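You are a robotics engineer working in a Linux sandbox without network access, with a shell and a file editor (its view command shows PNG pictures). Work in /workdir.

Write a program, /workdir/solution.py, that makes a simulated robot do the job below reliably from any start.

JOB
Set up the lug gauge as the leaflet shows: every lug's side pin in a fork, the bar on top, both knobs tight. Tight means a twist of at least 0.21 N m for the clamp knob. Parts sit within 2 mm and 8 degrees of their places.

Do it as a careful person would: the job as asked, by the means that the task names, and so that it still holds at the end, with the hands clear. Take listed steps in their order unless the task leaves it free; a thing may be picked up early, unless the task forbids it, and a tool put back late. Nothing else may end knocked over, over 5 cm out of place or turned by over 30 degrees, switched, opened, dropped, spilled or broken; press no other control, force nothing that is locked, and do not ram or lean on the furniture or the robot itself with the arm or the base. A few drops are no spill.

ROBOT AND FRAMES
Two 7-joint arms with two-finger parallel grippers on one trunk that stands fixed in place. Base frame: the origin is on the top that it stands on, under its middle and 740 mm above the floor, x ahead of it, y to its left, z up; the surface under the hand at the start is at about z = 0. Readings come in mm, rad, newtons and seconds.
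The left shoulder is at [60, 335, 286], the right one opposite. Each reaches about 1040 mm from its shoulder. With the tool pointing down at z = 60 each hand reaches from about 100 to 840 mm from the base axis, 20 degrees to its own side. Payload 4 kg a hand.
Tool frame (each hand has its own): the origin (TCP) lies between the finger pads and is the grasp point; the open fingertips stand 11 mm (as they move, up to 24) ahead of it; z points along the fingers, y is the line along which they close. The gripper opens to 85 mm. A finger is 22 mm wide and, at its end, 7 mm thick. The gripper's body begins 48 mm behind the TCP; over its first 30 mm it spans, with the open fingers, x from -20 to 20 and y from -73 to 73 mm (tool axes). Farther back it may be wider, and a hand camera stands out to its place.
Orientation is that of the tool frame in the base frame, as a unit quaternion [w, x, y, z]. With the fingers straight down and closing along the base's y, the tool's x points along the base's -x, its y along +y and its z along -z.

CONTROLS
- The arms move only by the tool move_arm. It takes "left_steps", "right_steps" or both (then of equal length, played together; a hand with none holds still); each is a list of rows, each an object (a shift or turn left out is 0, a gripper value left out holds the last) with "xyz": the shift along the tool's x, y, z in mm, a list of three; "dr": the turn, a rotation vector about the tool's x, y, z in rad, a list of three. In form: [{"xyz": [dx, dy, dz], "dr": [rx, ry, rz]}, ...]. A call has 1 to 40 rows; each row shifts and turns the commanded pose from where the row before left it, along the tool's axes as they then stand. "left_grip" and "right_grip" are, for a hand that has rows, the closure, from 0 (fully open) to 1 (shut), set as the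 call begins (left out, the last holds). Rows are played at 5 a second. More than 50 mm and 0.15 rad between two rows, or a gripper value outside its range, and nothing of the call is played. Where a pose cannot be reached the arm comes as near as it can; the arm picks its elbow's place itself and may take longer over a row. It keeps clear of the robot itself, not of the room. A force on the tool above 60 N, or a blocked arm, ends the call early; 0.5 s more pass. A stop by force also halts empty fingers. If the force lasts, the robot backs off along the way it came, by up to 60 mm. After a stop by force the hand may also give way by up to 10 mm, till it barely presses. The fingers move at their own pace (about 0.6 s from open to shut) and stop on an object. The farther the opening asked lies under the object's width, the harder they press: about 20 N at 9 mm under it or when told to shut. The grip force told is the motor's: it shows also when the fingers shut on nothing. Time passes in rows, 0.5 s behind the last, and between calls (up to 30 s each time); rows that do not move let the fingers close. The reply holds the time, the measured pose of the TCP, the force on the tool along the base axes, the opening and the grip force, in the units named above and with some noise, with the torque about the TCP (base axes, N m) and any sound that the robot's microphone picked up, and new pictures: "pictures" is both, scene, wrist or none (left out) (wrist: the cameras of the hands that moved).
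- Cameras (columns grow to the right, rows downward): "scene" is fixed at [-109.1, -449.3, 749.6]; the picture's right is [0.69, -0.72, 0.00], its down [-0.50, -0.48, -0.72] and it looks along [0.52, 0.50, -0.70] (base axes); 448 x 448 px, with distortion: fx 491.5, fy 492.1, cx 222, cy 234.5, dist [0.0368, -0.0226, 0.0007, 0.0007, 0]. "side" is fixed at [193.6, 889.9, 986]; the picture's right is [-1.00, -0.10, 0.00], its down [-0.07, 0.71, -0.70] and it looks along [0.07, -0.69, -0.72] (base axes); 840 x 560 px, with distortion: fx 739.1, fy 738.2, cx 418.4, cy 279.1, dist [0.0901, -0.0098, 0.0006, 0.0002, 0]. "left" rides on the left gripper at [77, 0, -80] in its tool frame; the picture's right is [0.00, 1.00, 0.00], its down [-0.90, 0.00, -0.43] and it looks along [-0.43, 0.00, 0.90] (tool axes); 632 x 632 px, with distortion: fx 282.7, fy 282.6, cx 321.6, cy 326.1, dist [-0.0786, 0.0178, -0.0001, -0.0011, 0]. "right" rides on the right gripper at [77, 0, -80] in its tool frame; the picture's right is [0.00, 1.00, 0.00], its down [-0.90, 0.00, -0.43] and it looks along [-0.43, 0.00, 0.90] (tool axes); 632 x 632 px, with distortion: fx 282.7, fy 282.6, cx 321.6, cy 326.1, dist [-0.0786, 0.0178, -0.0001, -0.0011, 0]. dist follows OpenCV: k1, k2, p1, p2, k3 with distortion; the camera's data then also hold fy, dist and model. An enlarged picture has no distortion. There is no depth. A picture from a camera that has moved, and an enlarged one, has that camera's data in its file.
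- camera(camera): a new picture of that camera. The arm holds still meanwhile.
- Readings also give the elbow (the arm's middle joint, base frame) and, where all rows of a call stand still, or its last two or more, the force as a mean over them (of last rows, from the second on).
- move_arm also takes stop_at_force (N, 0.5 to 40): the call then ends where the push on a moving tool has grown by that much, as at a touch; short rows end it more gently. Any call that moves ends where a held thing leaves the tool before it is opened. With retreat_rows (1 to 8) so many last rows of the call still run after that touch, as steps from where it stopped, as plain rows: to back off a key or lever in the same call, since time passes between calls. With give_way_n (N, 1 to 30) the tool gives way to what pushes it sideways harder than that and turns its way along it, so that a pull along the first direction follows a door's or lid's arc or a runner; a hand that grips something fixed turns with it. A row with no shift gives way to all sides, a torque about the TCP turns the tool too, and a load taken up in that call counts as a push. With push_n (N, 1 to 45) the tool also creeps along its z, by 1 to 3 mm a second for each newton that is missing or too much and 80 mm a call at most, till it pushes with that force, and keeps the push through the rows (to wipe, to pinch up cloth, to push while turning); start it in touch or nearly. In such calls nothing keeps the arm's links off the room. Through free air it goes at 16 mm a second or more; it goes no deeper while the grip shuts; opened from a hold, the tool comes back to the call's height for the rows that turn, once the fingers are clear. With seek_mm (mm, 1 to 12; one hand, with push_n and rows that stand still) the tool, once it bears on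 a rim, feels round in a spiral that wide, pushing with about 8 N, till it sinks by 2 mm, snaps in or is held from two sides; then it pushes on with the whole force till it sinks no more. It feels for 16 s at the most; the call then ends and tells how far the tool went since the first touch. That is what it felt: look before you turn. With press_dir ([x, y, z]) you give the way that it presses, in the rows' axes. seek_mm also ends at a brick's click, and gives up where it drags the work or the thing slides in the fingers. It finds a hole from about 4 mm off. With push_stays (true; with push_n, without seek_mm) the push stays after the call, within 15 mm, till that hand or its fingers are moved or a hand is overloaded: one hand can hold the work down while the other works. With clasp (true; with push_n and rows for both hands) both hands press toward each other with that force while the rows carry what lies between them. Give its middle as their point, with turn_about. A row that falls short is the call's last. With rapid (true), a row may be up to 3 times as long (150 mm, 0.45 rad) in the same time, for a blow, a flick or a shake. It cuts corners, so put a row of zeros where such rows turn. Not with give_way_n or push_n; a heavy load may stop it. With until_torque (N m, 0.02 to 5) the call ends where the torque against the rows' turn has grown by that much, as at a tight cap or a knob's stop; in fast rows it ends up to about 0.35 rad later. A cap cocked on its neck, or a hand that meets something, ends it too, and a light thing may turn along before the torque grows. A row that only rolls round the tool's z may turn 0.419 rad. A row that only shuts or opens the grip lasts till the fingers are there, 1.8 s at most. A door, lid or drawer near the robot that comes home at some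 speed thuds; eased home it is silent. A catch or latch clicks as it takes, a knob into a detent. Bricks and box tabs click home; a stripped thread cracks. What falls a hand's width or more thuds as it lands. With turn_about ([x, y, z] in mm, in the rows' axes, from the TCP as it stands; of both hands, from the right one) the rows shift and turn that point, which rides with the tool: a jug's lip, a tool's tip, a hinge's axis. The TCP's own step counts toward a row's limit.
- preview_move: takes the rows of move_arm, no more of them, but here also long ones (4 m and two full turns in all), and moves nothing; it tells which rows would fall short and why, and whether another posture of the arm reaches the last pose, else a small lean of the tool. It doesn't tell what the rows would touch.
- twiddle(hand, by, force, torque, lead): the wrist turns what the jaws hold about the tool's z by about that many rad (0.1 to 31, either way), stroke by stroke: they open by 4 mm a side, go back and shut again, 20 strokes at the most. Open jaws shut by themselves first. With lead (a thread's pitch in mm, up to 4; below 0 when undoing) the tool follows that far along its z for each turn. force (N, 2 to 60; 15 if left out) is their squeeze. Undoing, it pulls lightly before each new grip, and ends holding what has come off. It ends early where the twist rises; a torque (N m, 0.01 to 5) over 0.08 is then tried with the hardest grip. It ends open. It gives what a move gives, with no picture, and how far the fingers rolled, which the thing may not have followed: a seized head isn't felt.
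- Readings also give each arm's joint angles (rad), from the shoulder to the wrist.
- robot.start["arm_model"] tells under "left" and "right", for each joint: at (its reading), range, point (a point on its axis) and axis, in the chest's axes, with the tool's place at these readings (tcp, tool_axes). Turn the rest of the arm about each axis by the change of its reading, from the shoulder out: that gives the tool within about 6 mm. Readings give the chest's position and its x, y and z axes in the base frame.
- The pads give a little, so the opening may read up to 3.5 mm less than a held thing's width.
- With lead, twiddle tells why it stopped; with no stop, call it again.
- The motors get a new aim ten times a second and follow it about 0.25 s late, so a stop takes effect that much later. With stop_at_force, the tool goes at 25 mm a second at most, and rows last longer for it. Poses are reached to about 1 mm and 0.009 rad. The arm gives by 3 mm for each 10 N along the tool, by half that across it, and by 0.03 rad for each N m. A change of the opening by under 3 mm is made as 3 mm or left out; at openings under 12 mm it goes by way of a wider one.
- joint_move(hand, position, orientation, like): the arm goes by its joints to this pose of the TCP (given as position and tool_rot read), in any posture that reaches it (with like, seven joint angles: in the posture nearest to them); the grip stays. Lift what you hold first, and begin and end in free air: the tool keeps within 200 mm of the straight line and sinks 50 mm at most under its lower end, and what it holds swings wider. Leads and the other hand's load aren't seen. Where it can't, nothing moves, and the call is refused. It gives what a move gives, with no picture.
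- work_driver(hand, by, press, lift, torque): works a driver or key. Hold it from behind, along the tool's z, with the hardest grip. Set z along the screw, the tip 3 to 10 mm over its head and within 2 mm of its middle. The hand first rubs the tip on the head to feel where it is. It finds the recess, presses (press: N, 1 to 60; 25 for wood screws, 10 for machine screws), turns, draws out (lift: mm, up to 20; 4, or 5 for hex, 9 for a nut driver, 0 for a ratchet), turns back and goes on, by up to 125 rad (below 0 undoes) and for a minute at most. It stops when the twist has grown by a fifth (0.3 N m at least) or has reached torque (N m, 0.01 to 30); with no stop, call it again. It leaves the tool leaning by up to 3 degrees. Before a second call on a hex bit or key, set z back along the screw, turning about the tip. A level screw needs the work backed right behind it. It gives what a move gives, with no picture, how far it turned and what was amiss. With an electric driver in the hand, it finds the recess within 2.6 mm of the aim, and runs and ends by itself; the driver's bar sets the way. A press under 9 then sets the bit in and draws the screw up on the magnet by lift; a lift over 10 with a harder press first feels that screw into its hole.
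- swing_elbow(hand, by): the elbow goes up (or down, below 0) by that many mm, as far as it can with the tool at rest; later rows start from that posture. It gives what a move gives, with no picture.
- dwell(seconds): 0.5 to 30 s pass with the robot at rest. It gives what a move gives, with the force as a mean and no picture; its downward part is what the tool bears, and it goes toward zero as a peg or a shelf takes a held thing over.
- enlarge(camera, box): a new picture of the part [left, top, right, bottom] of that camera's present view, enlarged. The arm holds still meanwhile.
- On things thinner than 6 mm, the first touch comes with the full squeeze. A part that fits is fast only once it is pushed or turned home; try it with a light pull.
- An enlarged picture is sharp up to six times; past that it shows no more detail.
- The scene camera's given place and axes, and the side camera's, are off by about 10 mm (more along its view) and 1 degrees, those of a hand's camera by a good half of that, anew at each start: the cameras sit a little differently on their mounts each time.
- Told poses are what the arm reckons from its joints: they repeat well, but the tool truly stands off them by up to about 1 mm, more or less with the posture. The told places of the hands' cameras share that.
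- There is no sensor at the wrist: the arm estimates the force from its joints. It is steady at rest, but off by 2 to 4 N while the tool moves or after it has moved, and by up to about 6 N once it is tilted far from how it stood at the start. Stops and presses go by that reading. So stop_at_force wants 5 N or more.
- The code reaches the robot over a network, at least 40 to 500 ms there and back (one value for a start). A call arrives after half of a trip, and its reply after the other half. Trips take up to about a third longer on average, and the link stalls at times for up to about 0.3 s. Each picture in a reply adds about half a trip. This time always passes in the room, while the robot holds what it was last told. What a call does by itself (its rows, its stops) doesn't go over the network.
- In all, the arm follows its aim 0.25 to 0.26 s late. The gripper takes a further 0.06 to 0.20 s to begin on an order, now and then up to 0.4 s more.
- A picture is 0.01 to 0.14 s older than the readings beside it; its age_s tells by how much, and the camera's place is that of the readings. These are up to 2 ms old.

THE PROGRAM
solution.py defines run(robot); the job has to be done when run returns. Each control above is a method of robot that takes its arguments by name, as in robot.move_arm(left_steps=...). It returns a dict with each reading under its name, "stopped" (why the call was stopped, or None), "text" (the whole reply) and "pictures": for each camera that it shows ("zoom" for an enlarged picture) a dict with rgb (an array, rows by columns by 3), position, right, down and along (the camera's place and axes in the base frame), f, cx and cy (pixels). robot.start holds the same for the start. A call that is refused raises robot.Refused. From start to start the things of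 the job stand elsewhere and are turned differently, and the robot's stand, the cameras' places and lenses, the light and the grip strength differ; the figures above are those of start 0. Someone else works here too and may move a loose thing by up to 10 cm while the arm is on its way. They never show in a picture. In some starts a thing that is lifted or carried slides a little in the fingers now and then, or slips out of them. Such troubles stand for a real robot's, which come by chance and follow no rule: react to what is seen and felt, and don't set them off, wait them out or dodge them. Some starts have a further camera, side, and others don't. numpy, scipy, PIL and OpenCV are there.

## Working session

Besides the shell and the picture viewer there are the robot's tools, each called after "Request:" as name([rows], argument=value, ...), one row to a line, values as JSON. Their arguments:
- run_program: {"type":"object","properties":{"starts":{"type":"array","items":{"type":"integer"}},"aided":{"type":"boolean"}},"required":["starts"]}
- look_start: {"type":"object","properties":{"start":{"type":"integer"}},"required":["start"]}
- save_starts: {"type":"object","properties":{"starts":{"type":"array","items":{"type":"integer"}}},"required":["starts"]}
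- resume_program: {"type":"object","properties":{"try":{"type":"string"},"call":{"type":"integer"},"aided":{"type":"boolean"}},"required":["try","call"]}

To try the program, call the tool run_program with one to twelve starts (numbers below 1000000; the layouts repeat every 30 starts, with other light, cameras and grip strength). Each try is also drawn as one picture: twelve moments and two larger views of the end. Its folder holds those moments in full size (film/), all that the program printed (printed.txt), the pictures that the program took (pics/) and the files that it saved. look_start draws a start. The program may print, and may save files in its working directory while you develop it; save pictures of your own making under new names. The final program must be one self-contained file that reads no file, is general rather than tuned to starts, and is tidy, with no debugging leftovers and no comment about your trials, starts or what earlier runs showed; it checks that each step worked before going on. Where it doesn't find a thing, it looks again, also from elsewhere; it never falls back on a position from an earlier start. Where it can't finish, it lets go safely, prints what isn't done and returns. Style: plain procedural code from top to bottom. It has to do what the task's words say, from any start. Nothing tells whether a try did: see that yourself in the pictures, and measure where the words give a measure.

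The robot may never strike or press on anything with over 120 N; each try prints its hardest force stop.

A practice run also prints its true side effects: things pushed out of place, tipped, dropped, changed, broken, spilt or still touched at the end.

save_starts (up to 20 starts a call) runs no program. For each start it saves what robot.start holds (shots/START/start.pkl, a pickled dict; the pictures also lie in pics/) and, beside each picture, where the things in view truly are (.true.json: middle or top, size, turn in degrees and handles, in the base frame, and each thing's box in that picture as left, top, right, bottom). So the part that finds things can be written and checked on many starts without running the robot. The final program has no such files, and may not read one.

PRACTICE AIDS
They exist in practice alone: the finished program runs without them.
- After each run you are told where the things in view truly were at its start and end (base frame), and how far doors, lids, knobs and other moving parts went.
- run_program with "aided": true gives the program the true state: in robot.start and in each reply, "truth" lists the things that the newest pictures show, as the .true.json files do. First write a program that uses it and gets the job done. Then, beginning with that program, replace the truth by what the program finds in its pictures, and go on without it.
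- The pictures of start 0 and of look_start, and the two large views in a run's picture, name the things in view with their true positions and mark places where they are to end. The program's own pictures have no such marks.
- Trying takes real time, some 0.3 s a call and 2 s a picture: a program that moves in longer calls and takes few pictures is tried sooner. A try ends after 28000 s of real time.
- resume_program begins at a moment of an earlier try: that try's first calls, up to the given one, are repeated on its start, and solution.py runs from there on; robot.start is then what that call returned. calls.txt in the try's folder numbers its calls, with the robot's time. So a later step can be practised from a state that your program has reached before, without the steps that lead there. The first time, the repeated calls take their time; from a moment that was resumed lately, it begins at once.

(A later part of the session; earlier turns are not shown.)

```bash
cd /workdir && cat src/h_job.py
```

```text
# ---------------------------------------------------------------- taking a part

def close_look(job, kind, centre):
    """Looks at what lies near centre; returns its place if it is a loose part of this kind."""
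    centre = np.r_[centre[:2], max(centre[2], job['board'][2, 3] + 4)]
    radius = MODELS[kind]['radius']
    views = look_twice(job, centre, radius + 20)
    if not views:
        return None
    tilts = (0,) if radius > 100 else (0, 15) if radius > 30 else (0, 18, 36)
    T, share = locate(kind, views, centre, 18, tilts, covers=[(MODELS['base'], job['base'], 0.0)])
    if share < 0.47:
        tumbled = locate_tumbled(kind, views, centre)
        if tumbled[1] > (share if radius < 30 else 0.5):
            T, share = tumbled
    log('close', kind, job['hand'], ypr(T), round(share, 2))  # DBG
    dbg('close', views, [(kind, T)])  # DBG
    if share < (0.41 if radius < 30 else 0.36) or in_seats(job, kind, middle(kind, T)[None])[0]:
        return None
    return T if kind not in LUG_SIDE or lug_colour(views, T) == kind else None


def find_part(job, kind):
    """The place of the next loose part of this kind; it is taken off the lists of sightings."""
    for _ in range(min(len(job['loose'][kind]), missing(job, kind) + 5)):
        T = close_look(job, kind, middle(kind, job['loose'][kind].pop(0)))
        if T is not None:
            for k, found in job['loose'].items():
                found[:] = [U for U in found if norm((middle(k, U) - middle(kind, T))[:2]) > 12]
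            return T
    raise Trouble(f'no {kind} part was found')


def excess_width(job, hand, way):
    """How much wider the fingers stand than on the part's two faces."""
    excess = job['now'][hand + '_width'] - way['width']
    if abs(excess) > 4:
        raise Trouble('the part is not between the fingers')
    return excess


def pick(job, kind, T, plan, lift=25):
    """Grips the part, notes its place in the tool's frame and lifts it."""
    hand, way = plan['hand'], plan['way']
    travel(job, hand, T @ plan['come'] @ at(z=-40), way['open'])
    view = picture(job, hand, middle(kind, T), min(MODELS[kind]['radius'] + 8, 110))
    T0 = T  # DBG
    T, share = fit_pose(kind, [view], T, [1, 1, 0.5, 0.02, 0.02, 0.05], [1, 0.6, 0.3, 0.2, 0.15])
    log('pregrasp', T[:3, 3] - T0[:3, 3], np.degrees(rotvec(T @ inv(T0))), round(share, 2))  # DBG
    dbg('pre', [view], [(kind, T)])  # DBG
    if share < 0.35:
        raise Trouble('the part is no longer where it was')
    move(job, hand, [T @ plan['come'] @ at(z=-17)])
    if press_on(job, hand, T @ plan['come']) > 2:
        job['wary'] += 1
        raise Trouble('the fingers met something')
    held = inv(tool_of(job, hand)) @ T
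    fingers(job, hand, 0)
    log('grip', job['now'][hand + '_width'], job['now'][hand + '_finger_force'], job['now'][hand + '_wrist_force'])  # DBG
    if excess_width(job, hand, way) < 0.7:
        axis, centre = held[:3, :3] @ way['axis'], put(held, way['centre'])
        square = turn(np.cross(axis, [0, np.sign(axis[1]), 0])) @ held[:3, :3]
        held = frame(square, centre * [1, 0, 1] - square @ way['centre'])
    job['held'] = {'kind': kind, 'way': way, 'from': T, 'T': held}
    job['last'] = kind, T
    move(job, hand, [at(z=lift) @ job['aim'][hand]])


def release(job, hand):
    """Opens the fingers and draws them back; the part's place becomes the first one to look at again."""
    held, job['held'] = job['held'], None
    job['last'] = held['kind'], tool_of(job, hand) @ held['T']
    fingers(job, hand, held['way']['open'])
    move(job, hand, [job['aim'][hand] @ at(z=-30)])


def set_down(job, hand, place):
    """Lowers the held part onto the board till it touches, and lets go."""
    goal = place @ inv(job['held']['T'])
    travel(job, hand, at(z=18) @ goal)
    press_on(job, hand, at(z=-2.5) @ goal, 8)
    release(job, hand)


def let_go(job):
    """Frees the working hand: what it still holds is put down on the bare board, or else where it came from."""
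    hand, held = job['hand'], job['held']
    if held and job['now'][hand + '_width'] > 4:
        T = tool_of(job, hand) @ held['T']
        places = free_places(job, held['kind'], turn([0, 0, -bearing(T[:, 0])]) @ T[:3, :3])
        try:
            set_down(job, hand, min(places or [held['from']], key=lambda place: strain(hand, place @ inv(held['T']))))
            return
        except Trouble as trouble:
            print('While putting a part down:', trouble)
    job['held'] = None
    fingers(job, hand, job['now'][hand + '_width'] + 8)
    play(job, {hand: route(job, hand, [job['aim'][hand] @ at(z=-30)])})


# ---------------------------------------------------------------- setting a part

# Heights (mm) above its seat at which a part is lined up, and the radius that the pictures take in.
HOVERS = {'red': (24, 12), 'white': (24, 12), 'gold': (20, 8), 'black': (20, 8), 'bar': (40, 28), 'knob': (40, 19)}
SIGHTS = {'red': 75, 'white': 75, 'gold': 36, 'black': 36, 'bar': 150, 'knob': 60}
SEAT_TURNS = {'bar': (0, np.pi), 'knob': np.arange(12) * np.pi / 6}
THREAD_START = 7.5


def held_place(kind, view, held, wide):
    """The held part's place in the tool's frame, as the view shows it, and the share of its edges found."""
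    T, pivot = view['tool'] @ held, view['tool'] @ at(*middle(kind, held))

    def refit(spread, guesses):
        shift, _ = max((fit_group([(kind, T)], [view], pivot, spread, [1, 0.6, 0.3], guess=g) for g in guesses), key=lambda f: f[1])
        last, share = fit_group([(kind, shift @ T)], [view], pivot, spread, [0.25, 0.15, 0.12])
        return inv(view['tool']) @ last @ shift @ T, share
    pitches = np.linspace(-0.2, 0.2, 3 + 2 * int(MODELS[kind]['radius'] / 25))
    square = refit([2, 0.3, 2, 0.01, 0.15, 0.01], grid([0], [0], (0, -3, 3, 6), [0], pitches, [0]) if wide else [np.zeros(6)])
    if kind not in LUG_SIDE or square[1] > 0.55:
        return square
    # The pads give, so a lug that was taken aslant may stay so.
    aslant = refit([3, 1, 3, 0.1, 0.3, 0.1], grid((-2, 2), [0], (-4, 0, 4), (-0.1, 0, 0.1), (-0.25, 0, 0.25), [0]))
    return aslant if aslant[1] > square[1] + 0.08 else square


def support_of(job, kind, seat):
    """What a part is lined up by, with places in the base's frame."""
    if kind in LUG_SIDE:
        return [(k, T) for k, T in job['placed'] if k in BLOCK_SIDE and T[0, 3] * seat[0, 3] > 0]
    return [('base', np.eye(4))] + [(k, T) for k, T in job['placed'] if (k == 'bar' if kind == 'knob' else k != kind)]


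def base_place(job, kind, seat, view, base, covers):
    """The base's place as this view shows it near the seat, and the share of edges found."""
    def refit(T, rise, sigmas):
        things = [(k, T @ U) for k, U in support_of(job, kind, seat)]
        shift, share = fit_group(things, [view], at(*(T @ seat)[:3, 3]), [2, 2, rise, 0.002, 0.002, 0.02], sigmas, covers)
        return shift @ T, share
    fits = [refit(at(x, y) @ base, 0.01, [1.2, 0.7, 0.4]) for x, y in [(0, 0), *grid((-1.8, 1.8), (-1.8, 1.8))]]
    return refit(max(fits, key=lambda f: f[1])[0], 0.7, [0.4, 0.25, 0.15])


def line_up(job, hand, seat):
    """Brings the held part just over its seat; returns the tool's pose that seats it, and the base's place."""
    held, base = job['held'], job['base']
    kind = held['kind']
    for k, lift in enumerate(HOVERS[kind]):
        goal = at(z=lift) @ base @ seat @ inv(held['T'])
        if norm((goal - job['aim'][hand])[:2, 3]) < 12:
            move(job, hand, [goal])
        else:
            travel(job, hand, goal)
        if excess_width(job, hand, held['way']) > 0.7:
            raise Trouble('the part sits askew in the fingers')
        view = picture(job, hand, put(base @ seat, [0, 0, lift / 2 + 5]), SIGHTS[kind])
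        h0, b0 = held['T'], base  # DBG
        T, share = held_place(kind, view, held['T'], not k)
        base, ground = base_place(job, kind, seat, view, base, [(MODELS[kind], view['tool'] @ T, 1.0)])
        log('hover', lift, 'held', middle(kind, T) - middle(kind, h0), np.degrees(rotvec(T @ inv(h0))), round(share, 2),  # DBG
            'base', (base @ seat - b0 @ seat)[:3, 3], np.degrees(rotvec(base @ inv(b0)))[2].round(2), round(ground, 2), job['now'][hand + '_width'])  # DBG
        dbg('hover', [view], [(kind, view['tool'] @ T)] + [(k, base @ U) for k, U in support_of(job, kind, seat)])  # DBG
        if share < 0.3 or ground < 0.2:
            raise Trouble('the part or its seat is not as expected')
        held['T'] = T
    return base @ seat @ inv(held['T']), base


def is_seated(job, kind, seat, hand, base):
    """Whether a fresh view shows the part in its seat."""
    view = picture(job, hand, middle(kind, base @ seat), SIGHTS[kind])
    base, _ = base_place(job, kind, seat, view, base, [(MODELS[kind], base @ seat, 1.0)])
    T, share = fit_pose(kind, [view], base @ seat, [1, 1, 0.5, 0.05, 0.05, 0.05], [0.8, 0.5, 0.3, 0.2, 0.15])
    off = inv(base @ seat) @ T
    log('seated', off[:3, 3], np.degrees(rotvec(off)), round(share, 2))  # DBG
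    dbg('seated', [view], [(kind, T)])  # DBG
    corners, limit = MODELS[kind]['corners'], 2.6 if kind in BLOCK_SIDE else 1.6
    return share > 0.42 and norm(off[:3, 3]) < limit and norm(put(off, corners) - corners, axis=1).max() < limit + 0.9


def is_set(job, kind, seat):
    """Whether a look from above shows the part in its seat, or a knob on its stud."""
    if kind == 'knob':
        return knob_rise(job, seat) < THREAD_START + 2
    return is_seated(job, kind, seat, look_down(job, (job['base'] @ seat)[:3, 3], 90), job['base'])


def catch_studs(job, hand, goal, radius):
    """Circles the held bar down over the studs' tips; tells whether both ends are seen to have gone on.

    Pressed down with one end still on a stud's top, the bar would tip in the fingers and jam.
    """
    held, tips = job['held'], STUD_TOP - BAR_SEAT[2, 3]
    for depth, rows in ((3.5, 72), (6.5, 36)):
        start, k = (job['aim'][hand] - goal)[2, 3], np.arange(1, rows + 1)
        r = radius * np.minimum(1, np.minimum(k, rows - k) / 5) * (0.8 + 0.2 * np.cos(0.3 * k))
        sway = np.c_[r * np.cos(0.8 * k), r * np.sin(0.8 * k), start + (tips - depth - start) * k / rows]
        poses = [at(*s) @ goal @ at(yaw=a) for s, a in zip(sway, 0.004 * r * np.sin(0.47 * k))]
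        if play(job, {hand: [job['aim'][hand]] + poses}):
            return False
        view = picture(job, hand, middle('bar', job['aim'][hand] @ held['T']), SIGHTS['bar'])
        T, share = held_place('bar', view, held['T'], True)
        ends = put(inv(goal @ held['T']) @ view['tool'] @ T, [[-STUD_X, 0, 0], [STUD_X, 0, 0]])[:, 2] - tips
        log('  catch', depth, ends, round(share, 2), job['now'][hand + '_wrist_force'], (rotvec(inv(goal) @ view['tool']) * 1000).round())  # DBG
        if share < 0.3 or ends.min() > -2 or np.ptp(ends) > 8:
            return False
    return ends.max() < -2.5


def insert(job, hand, goal, slack):
    """Presses the held part down to the goal, feeling for the way in where it catches; tells whether it got there."""
    for push in (press_on, press_on, feel_in, feel_in, feel_in):
        lack = push(job, hand, goal, 10)
        log('lack', round(lack, 2))  # DBG
        if lack < slack:
            return True
    return False


def place(job, hand, seat):
    """Puts the held part into its seat, and a knob onto the start of its stud's thread."""
    kind = job['held']['kind']
    rise, slack = THREAD_START * (kind == 'knob'), 3.3 if kind in LUG_SIDE else 1.8
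    for attempt in range(4):
        goal, base = line_up(job, hand, seat)
        job['last'] = kind, at(z=5) @ base @ seat
        settle(job, hand, at(z=HOVERS[kind][1] - 1.5) @ goal)
        if kind == 'bar' and not catch_studs(job, hand, goal, 1.8 + 0.6 * attempt):
            continue
        if insert(job, hand, at(z=rise) @ goal, slack):
            release(job, hand)
            if is_set(job, kind, seat) if kind == 'knob' else is_seated(job, kind, seat, hand, base):
                return
            break
    raise Trouble(f'the {kind} part did not go into its seat')


def hangs_aslant(job, T):
    """Whether the bar at T has one end down its stud and the other one up on the second stud's top."""
    off = inv(job['base'] @ BAR_SEAT) @ T
    return norm(off[:2, 3]) < 5 and abs(off[1, 0]) < 0.04 and abs(off[2, 0]) > 0.04


def shake_down(job, T):
    """Raises a slanting bar's low end and swings the high end onto its stud; lifted by its middle, it would bind."""
    low = -np.sign(T[2, 0])
    options = [(cost, hand, dict(grasp, come=at(100 * low) @ grasp['come'], shut=at(100 * low) @ grasp['shut']))
               for cost, hand, grasp in pick_options(job, 'bar', T)]
    plan = plan_carry(job, 'bar', T, options, [T])
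    if plan:
        hand = plan['hand']
        pick(job, 'bar', T, plan, 3)
        stud = at(*put(T, [low * STUD_X, 0, 5])[:2], job['base'][2, 3], bearing(T[:, 0]))
        tool = at(-low * STUD_X) @ inv(job['held']['T'])
        swings = 0.0005 * np.arange(64) * np.sin(np.arange(64) * 0.3)
        move(job, hand, [stud @ at(0, 0, STUD_TOP - 5, a) @ tool for a in swings])
        press_on(job, hand, stud @ at(z=BAR_SEAT[2, 3]) @ tool)
        release(job, hand)


def tick_off(job, kind, seat):
    job['placed'].append((kind, seat))
    job['last'], job['wary'] = None, 0


def take_back(job, kind, seat):
    """Counts a part that has left its seat as loose again."""
    job['placed'] = [step for step in job['placed'] if not np.allclose(step[1], seat)]
    job['last'] = kind, job['base'] @ seat
    raise Trouble(f'a {kind} part has left its seat')


def set_part(job, kind, seat):
    """Brings a loose part to its seat, setting it down on the way where one grip does not do."""
    for _ in range(4):
        T = find_part(job, kind)
        if kind == 'bar' and hangs_aslant(job, T):
            shake_down(job, T)
            raise Trouble('the bar hung aslant on the studs')
        if kind == 'bar' and gap_to(MODELS['base'], put(inv(job['base']) @ T, MODELS['bar']['P']) * [1, 1, 0]).min() > 0:
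            review_lugs(job)
        options = pick_options(job, kind, T)
        plan = plan_carry(job, kind, T, options, [job['base'] @ seat @ at(yaw=a) for a in SEAT_TURNS.get(kind, (0,))])
        if plan:
            pick(job, kind, T, plan)
            place(job, plan['hand'], inv(job['base']) @ plan['goal'])
            tick_off(job, kind, seat)
            return
        plan = plan_aside(job, kind, T, options)
        if plan:
            pick(job, kind, T, plan)
            set_down(job, plan['hand'], plan['goal'])
            job['loose'][kind].insert(0, plan['goal'])
        elif missing(job, kind) > 1:
            job['loose'][kind].insert(missing(job, kind) - 1, T)
        else:
            job['last'] = kind, T
            break
    raise Trouble(f'no grasp fits the {kind} part')


def look_down(job, point, height):
    """Brings the hand that reaches best over the point, with its camera square to the bar."""
    poses = [(hand, upright(*point[:2], point[2] + height, bearing(job['base'][:, 1]) + a)) for hand in HANDS for a in (0, np.pi)]
    hand, T = min(poses, key=lambda p: strain(*p) + 0.3 * abs(twist_of(*p)) + 0.7 * (p[0] != job['hand']))
    take_turn(job, hand)
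    now = job['aim'][hand]
    if norm((now - T)[:2, 3]) < 12 and now[2, 2] < -0.99:
        move(job, hand, [at(z=T[2, 3] - now[2, 3]) @ now, T], 55)
    else:
        travel(job, hand, T, 55)
    return hand


def review_lugs(job):
    """Looks at every lug again before the bar covers it; one that has left its seat counts as loose."""
    for kind, side in LUG_SIDE.items():
        hand = look_down(job, put(job['base'], [55 * side, 0, 0]), 100)
        for seat in [seat for k, seat in job['placed'] if k == kind]:
            if not is_seated(job, kind, seat, hand, job['base']):
                take_back(job, kind, seat)


# ---------------------------------------------------------------- the knobs

LEAD, NEAR_BAR = 1.25, 1.3
KNOB_ROOM = make_body([lathe(0, 0, [(15, 0), (15, 23)])])


def knob_rise(job, seat):
    """How far (mm) the knob on this stud stands above the bar, as a fresh view shows it; infinite with none."""
    place = job['base'] @ seat
    hand = look_down(job, place[:3, 3], 55)
    view = picture(job, hand, middle('knob', place), SIGHTS['knob'])
    fits = [fit_group([('bar', job['base'] @ BAR_SEAT)], [view], at(*place[:3, 3], bearing(job['base'][:, 0])),
                      [2, 2, 0.7, 0.002, 0.002, 0.02], [1, 0.6, 0.4, 0.25, 0.15], [(KNOB_ROOM, place, 0.5)], guess)
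            for guess in grid((-2, 0, 2), (-3, -1.5, 0, 1.5, 3), [0], [0], [0], [0])]
    shift, ground = max(fits, key=lambda f: f[1])
    fits = [fit_pose('knob', [view], shift @ place @ at(z=z, yaw=yaw), [0.1, 0.1, 2, 0.005, 0.005, 0.2], [0.8, 0.5, 0.3, 0.2, 0.15])
            for z, yaw in grid((0, 2.5, 5, 7.5), (0, 0.17, 0.35))]
    T, share = max(fits, key=lambda f: f[1])
    log('rise', hand, '+-'[int(seat[0, 3] < 0)], (inv(shift @ place) @ T)[:3, 3], round(share, 2), 'bar', (shift @ place - place)[:3, 3], round(ground, 2), job['now']['time_s'])  # DBG
    dbg('rise', [view], [('knob', T), ('bar', shift @ job['base'] @ BAR_SEAT)])  # DBG
    if share < 0.3 or ground < 0.4:
        return np.inf
    job['base'] = at(*(shift @ place - place)[:2, 3]) @ job['base']
    return (inv(shift @ place) @ T)[2, 3]


def turn_knob(job, seat, rise, by, torque):
    """Turns the knob that the hand stands over; tells whether its twist rose to the torque."""
    if rise == np.inf:
        take_back(job, 'knob', seat)
    hand = job['hand']
    goal = frame(job['aim'][hand][:3, :3], put(job['base'] @ seat, [0, 0, rise + 6 + tip_z(28.8)]))
    move(job, hand, [at(z=12) @ goal], 40)
    settle(job, hand, goal)
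    job['now'] = job['robot'].twiddle(hand=hand, by=by, lead=LEAD, torque=torque)
    job['aim'][hand] = tool_of(job, hand)
    log('twiddle', round(by, 1), torque, (inv(goal) @ job['aim'][hand])[:3, 3], [l for l in job['now']['text'].split('\n') if not l.startswith(('left_', 'right_', 'chest'))])  # DBG
    return 'rose to the torque' in (job['now']['stopped'] or '')


def run_down(job, seats):
    """Screws the knobs down by turns, always the higher one: one that went ahead would rock the bar over its lug."""
    rises = [THREAD_START + 1] * 2
    for _ in range(30):
        k = int(rises[1] >= rises[0])
        rise = knob_rise(job, seats[k])
        by = np.clip((rise - NEAR_BAR) / LEAD * 2 * np.pi, 2.2, 18)
        if turn_knob(job, seats[k], rise, by, 0.15) and rise < 2.5:
            return seats[k], seats[1 - k]
        rises[k] = rise - by / (2 * np.pi) * LEAD
    raise Trouble('a knob does not run down its stud')


def tighten(job, seat):
    """Twists the knob well past the 0.21 N m asked for; a weak grip slips over its corners and must do with less."""
    for torque in (0.34, 0.34, 0.3, 0.27, 0.24):
        if turn_knob(job, seat, knob_rise(job, seat), 6, torque):
            return
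    raise Trouble('a knob does not come tight')


def clamp(job):
    """Runs both knobs down, tightens them in turn and checks that they and the bar sit right."""
    last, first = run_down(job, [seat for _, seat in STEPS[-2:]])
    mark(job, 'down')  # DBG
    for seat in (first, last, first):
        tighten(job, seat)
    if max(abs(knob_rise(job, seat)) for seat in (first, last)) > 1.8:
        raise Trouble('a knob is tight but not down on the bar')
    if not is_set(job, 'bar', BAR_SEAT):
        raise Trouble('the bar does not lie level')


# ---------------------------------------------------------------- the job

def take_stock(job):
    """Surveys the table. The part that was handled last may sit in its seat after all; else it is sought where it was."""
    survey(job)
    if job['last'] and is_set(job, *steps_left(job)[0]):
        tick_off(job, *steps_left(job)[0])
    if job['last']:
        job['loose'][job['last'][0]].insert(0, job['last'][1])
        job['last'] = None


def work(job):
    """Does the leaflet's steps that are left."""
    while steps_left(job):
        kind, seat = steps_left(job)[0]
        mark(job, 'step')  # DBG
        log('=====', kind, job['now']['time_s'])  # DBG
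        set_part(job, kind, seat)
    mark(job, 'clamp')  # DBG
    clamp(job)


def run(robot):
    start = robot.start
    job = {'robot': robot, 'now': start, 'hand': 'left', 'surveys': 0, 'base': None, 'loose': {}, 'placed': [],
           'held': None, 'last': None, 'wary': 0,
           'lens': {hand: start['pictures'][hand] for hand in HANDS}, 'skew': {hand: np.eye(4) for hand in HANDS}}
    job['aim'] = {hand: tool_of(job, hand) for hand in HANDS}
    job['mount'] = {hand: inv(tool_of(job, hand)) @ told_place(job['lens'][hand]) for hand in HANDS}
    job['finger_views'] = calibrate_on_fingers(job)
    persist(job)


def persist(job):
    """Works through the job; after a mishap it frees the hand, looks at everything again and goes on."""
    done, setbacks = False, {}
    while not done and max(setbacks.values(), default=0) < 6:
        try:
            take_stock(job)
            work(job)
            done = True
        except (Trouble, job['robot'].Refused) as trouble:
            print('Setback:', trouble)
            log('TROUBLE', trouble, job['now']['time_s'])  # DBG
            setbacks[len(job['placed'])] = setbacks.get(len(job['placed']), 0) + 1
            let_go(job)
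    for hand in HANDS:
        play(job, {hand: route(job, hand, overhead(job['aim'][hand], parking(hand)))})
    if done:
        print('The gauge is set up and both knobs are tight.')
    else:
        print('Not done. Parts not set:', ', '.join(kind for kind, _ in steps_left(job)) or 'none', '- the knobs may not be tight.')
```

```bash
cd /workdir && cat src/c_vis.py src/d_find.py
```

```text
# ---------------------------------------------------------------- laying models on pictures

def tone_of(kind, img):
    """A grey picture in which this kind of thing is brighter than what it lies on."""
    red, green, blue = np.moveaxis(2 * np.log(img), 2, 0)
    if kind == 'board':
        return blue - red
    if kind in ('base', 'bar'):
        return red - blue
    if kind == 'red':
        return np.maximum(red - green, 0.45)
    if kind == 'gold':
        return np.maximum(green - blue, 0.35)
    if kind == 'white':
        return red
    return -np.maximum(np.maximum(red, green), blue + 0.5 * (blue - red))


def make_view(pic, cam, tool, width):
    """A picture without distortion, with the places of its camera and of the fingers in it."""
    img = cv2.GaussianBlur(np.sqrt(pic['rgb'].astype(np.float32) + 4) * 16, (0, 0), 0.8)
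    noise = np.median(norm(img[:, 2:] - img[:, :-2], axis=2))
    return {'img': img, 'f': pic['f'], 'c': np.array([pic['cx'], pic['cy']]), 'size': np.array(img.shape[1::-1]),
            'grain': max(3.0, 2.5 * noise), 'cam': cam, 'tool': tool, 'width': width,
            'rgb': pic['rgb'],  # DBG
            'covers': [(make_body(finger_solids(width)), tool, 0.7)]}


def pixels(view, C):
    """Picture places of points given in the camera's frame."""
    return C[:, :2] / np.maximum(C[:, 2:], 1.0) * view['f'] + view['c']


def seen_edges(model, view, T, covers):
    """Indices of the edge points that show with the model at T in the camera's frame."""
    eye = inv(T)[:3, 3]
    ray = eye - model['P']
    ray /= norm(ray, axis=1)[:, None]
    f1, f2 = (ray * model['N1']).sum(1), (ray * model['N2']).sum(1)
    u = pixels(view, put(T, model['P']))
    ok = (f1 * f2 < 0) | (model['sharp'] & (f1 > 0) & (f2 > 0))
    ok &= (np.abs((ray * model['T']).sum(1)) < 0.95) & (u > 4).all(1) & (u < view['size'] - 5).all(1)
    i = np.flatnonzero(ok)
    i = i[~hidden(model, model['P'][i], eye)]
    for body, place, margin in covers:
        back = inv(place) @ view['cam']
        i = i[~hidden(body, put(back @ T, model['P'][i]), back[:3, 3], margin)]
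    return i


def edge_profiles(model, view, T, i, reach):
    """Where and how strong the picture's edges are across each edge point, within reach (mm) either way."""
    C = put(T, model['P'][i])
    u = pixels(view, C)
    t = pixels(view, put(T, model['P'][i] + 0.1 * model['T'][i])) - u
    t /= norm(t, axis=1)[:, None]
    n = np.c_[-t[:, 1], t[:, 0]]
    scale = view['f'] / C[:, 2]
    half = int(np.clip(reach * scale.max() + 3, 5, 70))
    s = np.arange(-half, half + 1, dtype=float)
    line = 0
    for along in (-2, 0, 2):
        q = (u[:, None] + along * t[:, None] + s[None, :, None] * n[:, None]).astype(np.float32)
        line = line + cv2.remap(view['img'], q[..., 0], q[..., 1], cv2.INTER_LINEAR, borderMode=cv2.BORDER_REPLICATE)
    g = norm(line[:, 2:] - line[:, :-2], axis=2) / 3
    left, mid, right = g[:, :-2], g[:, 1:-1], g[:, 2:]
    peak = (mid > left) & (mid >= right)
    place = s[2:-2] + np.where(peak, 0.5 * (left - right) / np.minimum(left - 2 * mid + right, -1e-6), 0)
    strength = np.where(peak, mid ** 2 / (mid ** 2 + view['grain'] ** 2) * (0.6 + 0.4 * mid / (mid + 25)), 0)
    return {'P': model['P'][i], 'u': u, 'n': n, 'scale': scale, 'place': place / scale[:, None], 'strength': strength}


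def fit(terms, x, spread, sigmas):
    """Moves the numbers x till the models' edges lie on the pictures' edges.

    A term is (model, view, pose, covers), where pose(x) is the model's place in the camera's frame.
    Each number is held near zero with its spread; the sigmas (mm) are the stages from coarse to fine.
    Returns x and the share of the edges that were found.
    """
    x, hold = np.array(x, float), 1 / np.array(spread, float) ** 2
    nudge = np.minimum(np.array(spread) * 1e-2, 1e-3)
    found = [np.zeros(1)]
    for sigma in sigmas:
        sets = []
        for model, view, pose, covers in terms:
            T = pose(x)
            i = seen_edges(model, view, T, covers)
            if len(i) > 8:
                prof = edge_profiles(model, view, T, i, 3 * sigma + 0.5)
                moved = [pixels(view, put(pose(x + e), prof['P'])) - prof['u'] for e in np.diag(nudge)]
                sets.append((prof, (np.array(moved) * prof['n']).sum(2).T / nudge / prof['scale'][:, None]))
        if not sets:
            return x, 0.0
        x0 = x.copy()
        for _ in range(5):
            H, g, found = np.diag(hold), -hold * x, []
            for prof, J in sets:
                blur = np.maximum(sigma, 0.7 / prof['scale'])
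                off = prof['place'] - (J @ (x - x0))[:, None]
                w = prof['strength'] * np.exp(-0.5 * (off / blur[:, None]) ** 2)
                weight = 1 / (8 * blur ** 2 * (w.sum(1) + 0.25))
                H = H + J.T @ ((weight * w.sum(1))[:, None] * J)
                g = g + J.T @ (weight * (w * off).sum(1))
                found.append(w.max(1))
            x = x + 1.3 * np.linalg.solve(H, g)
    return x, float(np.concatenate(found).mean())


def fit_group(things, views, pivot, spread, sigmas, covers=(), guess=np.zeros(6)):
    """The rigid shift (base frame) that lays things (kind, T) on the views, and the share of their edges found.

    The spread and the first guess are along and about the pivot's axes.
    """
    back, terms = inv(pivot), []
    for view in views:
        for kind, T in things:
            others = [(MODELS[k], place, 0.0) for k, place in things if place is not T]
            terms.append((MODELS[kind], view, lambda x, A=inv(view['cam']) @ pivot, B=back @ T: A @ step_of(x) @ B,
                          view['covers'] + list(covers) + others))
    x, share = fit(terms, guess, spread, sigmas)
    return pivot @ step_of(x) @ back, share


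def fit_pose(kind, views, T, spread, sigmas, covers=()):
    """One thing's refined place; the spread is along and about the base frame's axes."""
    shift, share = fit_group([(kind, T)], views, at(*middle(kind, T)), spread, sigmas, covers)
    return shift @ T, share


def shadow(body, T, eye, centre, half, res):
    """The body's outline as the eye sees it on the level plane through centre, filled; res mm a pixel."""
    mask = np.zeros((2 * half + 1,) * 2, np.uint8)
    P = put(T, body['corners']) - eye
    flat = eye[:2] + P[:, :2] * (centre[2] - eye[2]) / np.minimum(P[:, 2:], -1)
    u = (((flat - centre[:2]) / res + half) * 8).astype(np.int32)
    for corners in np.split(u, np.cumsum([len(s) for s in body['solids']])[:-1]):
        cv2.fillConvexPoly(mask, cv2.convexHull(corners), 1, shift=3)
    return mask.astype(np.float32)


def flux_map(view, kind, centre, half, res, covers):
    """A level map whose sum over a shape tells how much of its rim has the kind's tone on the inside."""
    a = np.arange(-half, half + 1) * res
    u = pixels(view, put(inv(view['cam']), centre + grid(a, a, [0])[:, [1, 0, 2]]))
    seen = ((u > 2) & (u < view['size'] - 3)).all(1).reshape(len(a), -1).astype(np.float32)
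    for body, place, _ in view['covers'] + list(covers):
        seen *= 1 - cv2.dilate(shadow(body, place, view['cam'][:3, 3], centre, half, res), np.ones((5, 5)))
    tone = cv2.GaussianBlur(tone_of(kind, view['img']), (0, 0), 0.4 * res * view['f'] / norm(view['cam'][:3, 3] - centre))
    u = u.reshape(len(a), -1, 2).astype(np.float32)
    tone = cv2.remap(tone, u, None, cv2.INTER_LINEAR, borderMode=cv2.BORDER_REPLICATE)
    gy, gx = np.gradient(cv2.GaussianBlur(tone, (0, 0), 1.2))
    gain = seen / (cv2.dilate(np.hypot(gx, gy), np.ones((5, 5))) + 0.06)
    return -np.gradient(gx * gain, axis=1) - np.gradient(gy * gain, axis=0), seen


def search(kind, views, centre, reach, res, turns, rises, count, apart, covers=(), doubt=None):
    """The best places (score, T) for the model's outline with its middle within reach (mm) of centre."""
    model = MODELS[kind]
    centre, n, m = np.array(centre, float), int(reach / res), int(1.25 * model['radius'] / res) + 2
    total = np.zeros((len(rises), len(turns), 2 * n + 1, 2 * n + 1), np.float32)
    shown = np.zeros_like(total)
    for view in views:
        eye = view['cam'][:3, 3]
        slides = np.round(np.outer(rises, centre[:2] - eye[:2]) / (eye[2] - centre[2]) / res).astype(int)
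        spare = np.abs(slides).max()
        flux, seen = flux_map(view, kind, centre, n + m + spare, res, covers)
        if not seen.any():
            continue
        if reach > 80:
            eye = centre + [0, 0, eye[2] - centre[2]]
        for k, R in enumerate(turns):
            T = frame(R, centre - R @ model['mid'])
            mask = shadow(model, T, eye, centre, m, res)
            if kind == 'knob':
                mask += 2 * shadow(KNOB_HOLE, T @ at(z=15 * (R[:, 2] @ (eye - centre) > 0)), eye, centre, m, res)
            rim = np.hypot(*np.gradient(mask))
            rim_sum = rim.sum()
            score = cv2.matchTemplate(flux, mask / rim_sum, cv2.TM_CCORR)
            share = np.ones_like(score) if seen.all() else cv2.matchTemplate(seen, rim / rim_sum, cv2.TM_CCORR)
            for j, (dx, dy) in enumerate(slides + spare):
                total[j, k] += score[dy:dy + 2 * n + 1, dx:dx + 2 * n + 1]
                shown[j, k] += share[dy:dy + 2 * n + 1, dx:dx + 2 * n + 1]
    total /= np.maximum(shown, 1.0) + 0.15
    best, rise, found = total.max(0), total.argmax(0), []
    a = np.arange(-n, n + 1) * res
    if doubt:
        best -= doubt(centre + grid(a, a, [0])[:, [1, 0, 2]]).reshape(len(a), -1)
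    for _ in range(count):
        k, row, col = np.unravel_index(best.argmax(), best.shape)
        middle = centre + [a[col], a[row], rises[rise[k, row, col]]]
        found.append((float(best[k, row, col]), frame(turns[k], middle - turns[k] @ model['mid'])))
        alike = np.einsum('kij,ij->k', turns, turns[k]) >= 1 + 2 * np.cos(apart[1]) - 1e-6
        best[alike] = np.where(np.hypot(a - a[col], a[:, None] - a[row]) < apart[0], -9, best[alike])
    return found


def edge_maps(view, spread):
    """For six directions, how near (within spread pixels) each pixel lies to an edge that way."""
    gx, gy = np.gradient(view['img'], axis=(1, 0))
    maps = []
    for a in np.arange(6) * np.pi / 6:
        across = norm(gx * np.cos(a) + gy * np.sin(a), axis=2)
        along = norm(gy * np.cos(a) - gx * np.sin(a), axis=2)
        g = np.maximum(across - along, 0).astype(np.float32) ** 2
        g = cv2.dilate(g / (g + view['grain'] ** 2), np.ones((int(spread) | 1,) * 2))
        maps.append(cv2.GaussianBlur(g, (0, 0), spread / 2))
    return np.pad(np.array(maps)[:, 1:-1, 1:-1], ((0, 0), (1, 1), (1, 1)))


def shift_scores(model, view, T, shifts):
    """How well the model's edges meet the picture's, for each of the shifts in the camera's frame."""
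    i = seen_edges(model, view, T, ())
    if not len(i):
        return np.zeros(len(shifts))
    i = i[np.linspace(0, len(i) - 1, 60).astype(int)]
    C = put(T, model['P'][i])
    t = pixels(view, put(T, model['P'][i] + 0.1 * model['T'][i])) - pixels(view, C)
    way = np.round(np.arctan2(t[:, 0], -t[:, 1]) * 6 / np.pi).astype(int) % 6
    u = pixels(view, (C[None] + shifts[:, None]).reshape(-1, 3)).round().astype(int)
    u = np.clip(u, 0, view['size'] - 1).reshape(len(shifts), -1, 2)
    if 'edges' not in view:
        view['edges'] = edge_maps(view, 0.012 * view['f'])
    return view['edges'][way, u[..., 1], u[..., 0]].mean(1)


def orientations(yaw_step, yaw_span=360, tilts=(0,), tilt_step=20):
    """Rotations that cover these yaws and tilts (degrees)."""
    out = []
    for tilt in np.radians(tilts):
        ways = max(1, round(360 * np.sin(tilt) / tilt_step))
        for way in np.arange(ways) * 2 * np.pi / ways:
            lean = turn([tilt * np.cos(way), tilt * np.sin(way), 0])
            out += [lean @ turn([0, 0, yaw]) for yaw in np.radians(np.arange(0, yaw_span, yaw_step))]
    return np.array(out)


# ---------------------------------------------------------------- finding things

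def shows(view, point):
    u = pixels(view, put(inv(view['cam']), [point]))[0]
    return (u > 0).all() and (u < view['size']).all()


@lru_cache
def rests(kind):
    """The rotations in which a part can lie on a level surface, the upright one first."""
    model = MODELS[kind]
    cells = grid(*np.linspace(model['corners'].min(0), model['corners'].max(0), 24).T)
    centre, hull, downs = cells[gap_to(model, cells) < 0.01].mean(0), ConvexHull(model['corners']), [np.array([0, 0, -1])]
    for corners, plane in zip(hull.simplices, hull.equations):
        weights = np.linalg.lstsq((model['corners'][corners] - centre).T, plane[:3], rcond=None)[0]
        if weights.min() > -1e-3 and max(np.dot(downs, plane[:3])) < 0.95:
            downs.append(plane[:3])
    return [Rotation.align_vectors([[0, 0, -1]], [down])[0].as_matrix() for down in downs]


def best_fit(kind, views, guesses, sigmas, finest=0.15, covers=()):
    """The guess that fits the views best, refined, and the share of its edges found."""
    spread = [3, 3, 3, 0.3, 0.3, 0.3]
    T, _ = max((fit_pose(kind, views, T, spread, sigmas, covers) for T in guesses), key=lambda f: f[1])
    if kind == 'bar':
        # Its outline says little about where it lies lengthwise, and its holes repeat.
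        T, _ = max((fit_pose(kind, views, T @ at(x), spread, [1.2, 0.6], covers) for x in range(-72, 73, 4)), key=lambda f: f[1])
    return fit_pose(kind, views, T, spread, [max(finest, s) for s in (0.4, 0.25, 0.15)], covers)


def locate(kind, views, centre, reach=12, tilts=(0,), finest=0.15, covers=()):
    """The place of a thing whose middle is near centre, and the share of its edges that show there."""
    model = MODELS[kind]
    small = model['radius'] < 30
    res = 1.0 if small else 2.0
    if kind == 'knob':
        turns = orientations(15, 30, tilts, 12)
    elif small:
        turns = orientations(15, 360, tilts, 18)
    else:
        turns = orientations(5 if kind in BLOCK_SIDE else 2, 180, tilts, 10)
    guesses = [T for _, T in search(kind, views, centre, reach, res, turns, np.arange(-12, 13, 2 * res),
                                    1 + 2 * len(tilts), (3 * res, 0.3 if small else 0.1))]
    if kind in ('red', 'white', 'base'):
        guesses += [T @ at(yaw=np.pi) for T in guesses]
    return best_fit(kind, views, guesses, [res, 0.6 * res, max(finest, 0.4)], finest, covers)


def locate_tumbled(kind, views, centre):
    """Like locate, but by inner edges too, for a part that may have fallen on its side or onto other things."""
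    model, guesses = MODELS[kind], []
    shifts = grid(np.arange(-15, 16, 1.5), np.arange(-15, 16, 1.5), np.arange(-10, 11, 2.5))
    if kind == 'bar':
        lies, yaws, shifts = [turn([0, pitch, 0]) for pitch in np.linspace(-0.2, 0.2, 11)], orientations(2, 180), 1.6 * shifts
    elif kind in BLOCK_SIDE:
        lies, yaws = orientations(360, 360, (0, 10, 20, 30), 10), orientations(6)
    else:
        lies, yaws = rests(kind), orientations(12)
    for lie in lies:
        for R in yaws @ lie:
            T = frame(R, centre - R @ model['mid'])
            scores = sum(shift_scores(model, v, inv(v['cam']) @ T, shifts @ v['cam'][:3, :3]) for v in views)
            guesses.append((scores.max(), at(*shifts[scores.argmax()]) @ T))
    guesses.sort(key=lambda g: -g[0])
    return best_fit(kind, views, [T for _, T in guesses[:25]], [1.2, 0.8, 0.6, 0.4])


def lug_colour(views, T):
    """Whether the lug at T is gold or black; their shapes differ only in the side pin's side."""
    P, tones = put(T, np.vstack([grid((-3, 0, 3), (-3, 0, 3), (3, 8)), grid((7, 10, 13), (-3, 0, 3), [1.2])])), []
    for view in views:
        col, row = np.clip(pixels(view, put(inv(view['cam']), P)), 0, view['size'] - 1).astype(int).T
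        tones += list(tone_of('gold', view['img'])[row, col])
    return 'gold' if np.median(tones) > 0.55 else 'black'


def sight(kind, views, areas, doubt):
    """Likely places of a kind of thing, best first; an area is (centre, reach, how many to try, what covers it)."""
    model, found = MODELS[kind], []
    small = model['radius'] < 30
    turns = orientations(360 if kind == 'knob' else 30) if small else orientations(10 if kind in BLOCK_SIDE else 2, 180)
    for centre, reach, count, covers in areas:
        for score, T in search(kind, views, centre, reach, 2 if small else 3, turns, [0], count,
                               (min(0.8 * model['radius'], 25), np.pi), covers, doubt):
            seeing = [v for v in views if shows(v, middle(kind, T))]
            if score > 0.12 and seeing:
                T, share = locate(kind, seeing, middle(kind, T), 8, (0, 15) if kind in BLOCK_SIDE else (0,), 0.5)
                found.append((T, share - doubt(middle(kind, T)[None])[0]))
    found.sort(key=lambda f: -f[1])
    log('  shares', kind, [round(f[1], 2) for f in found[:6]])  # DBG
    places = [T for T, merit in found if merit > 0]
    return [T for k, T in enumerate(places) if all(norm(middle(kind, T) - middle(kind, U)) > 18 for U in places[:k])]
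```

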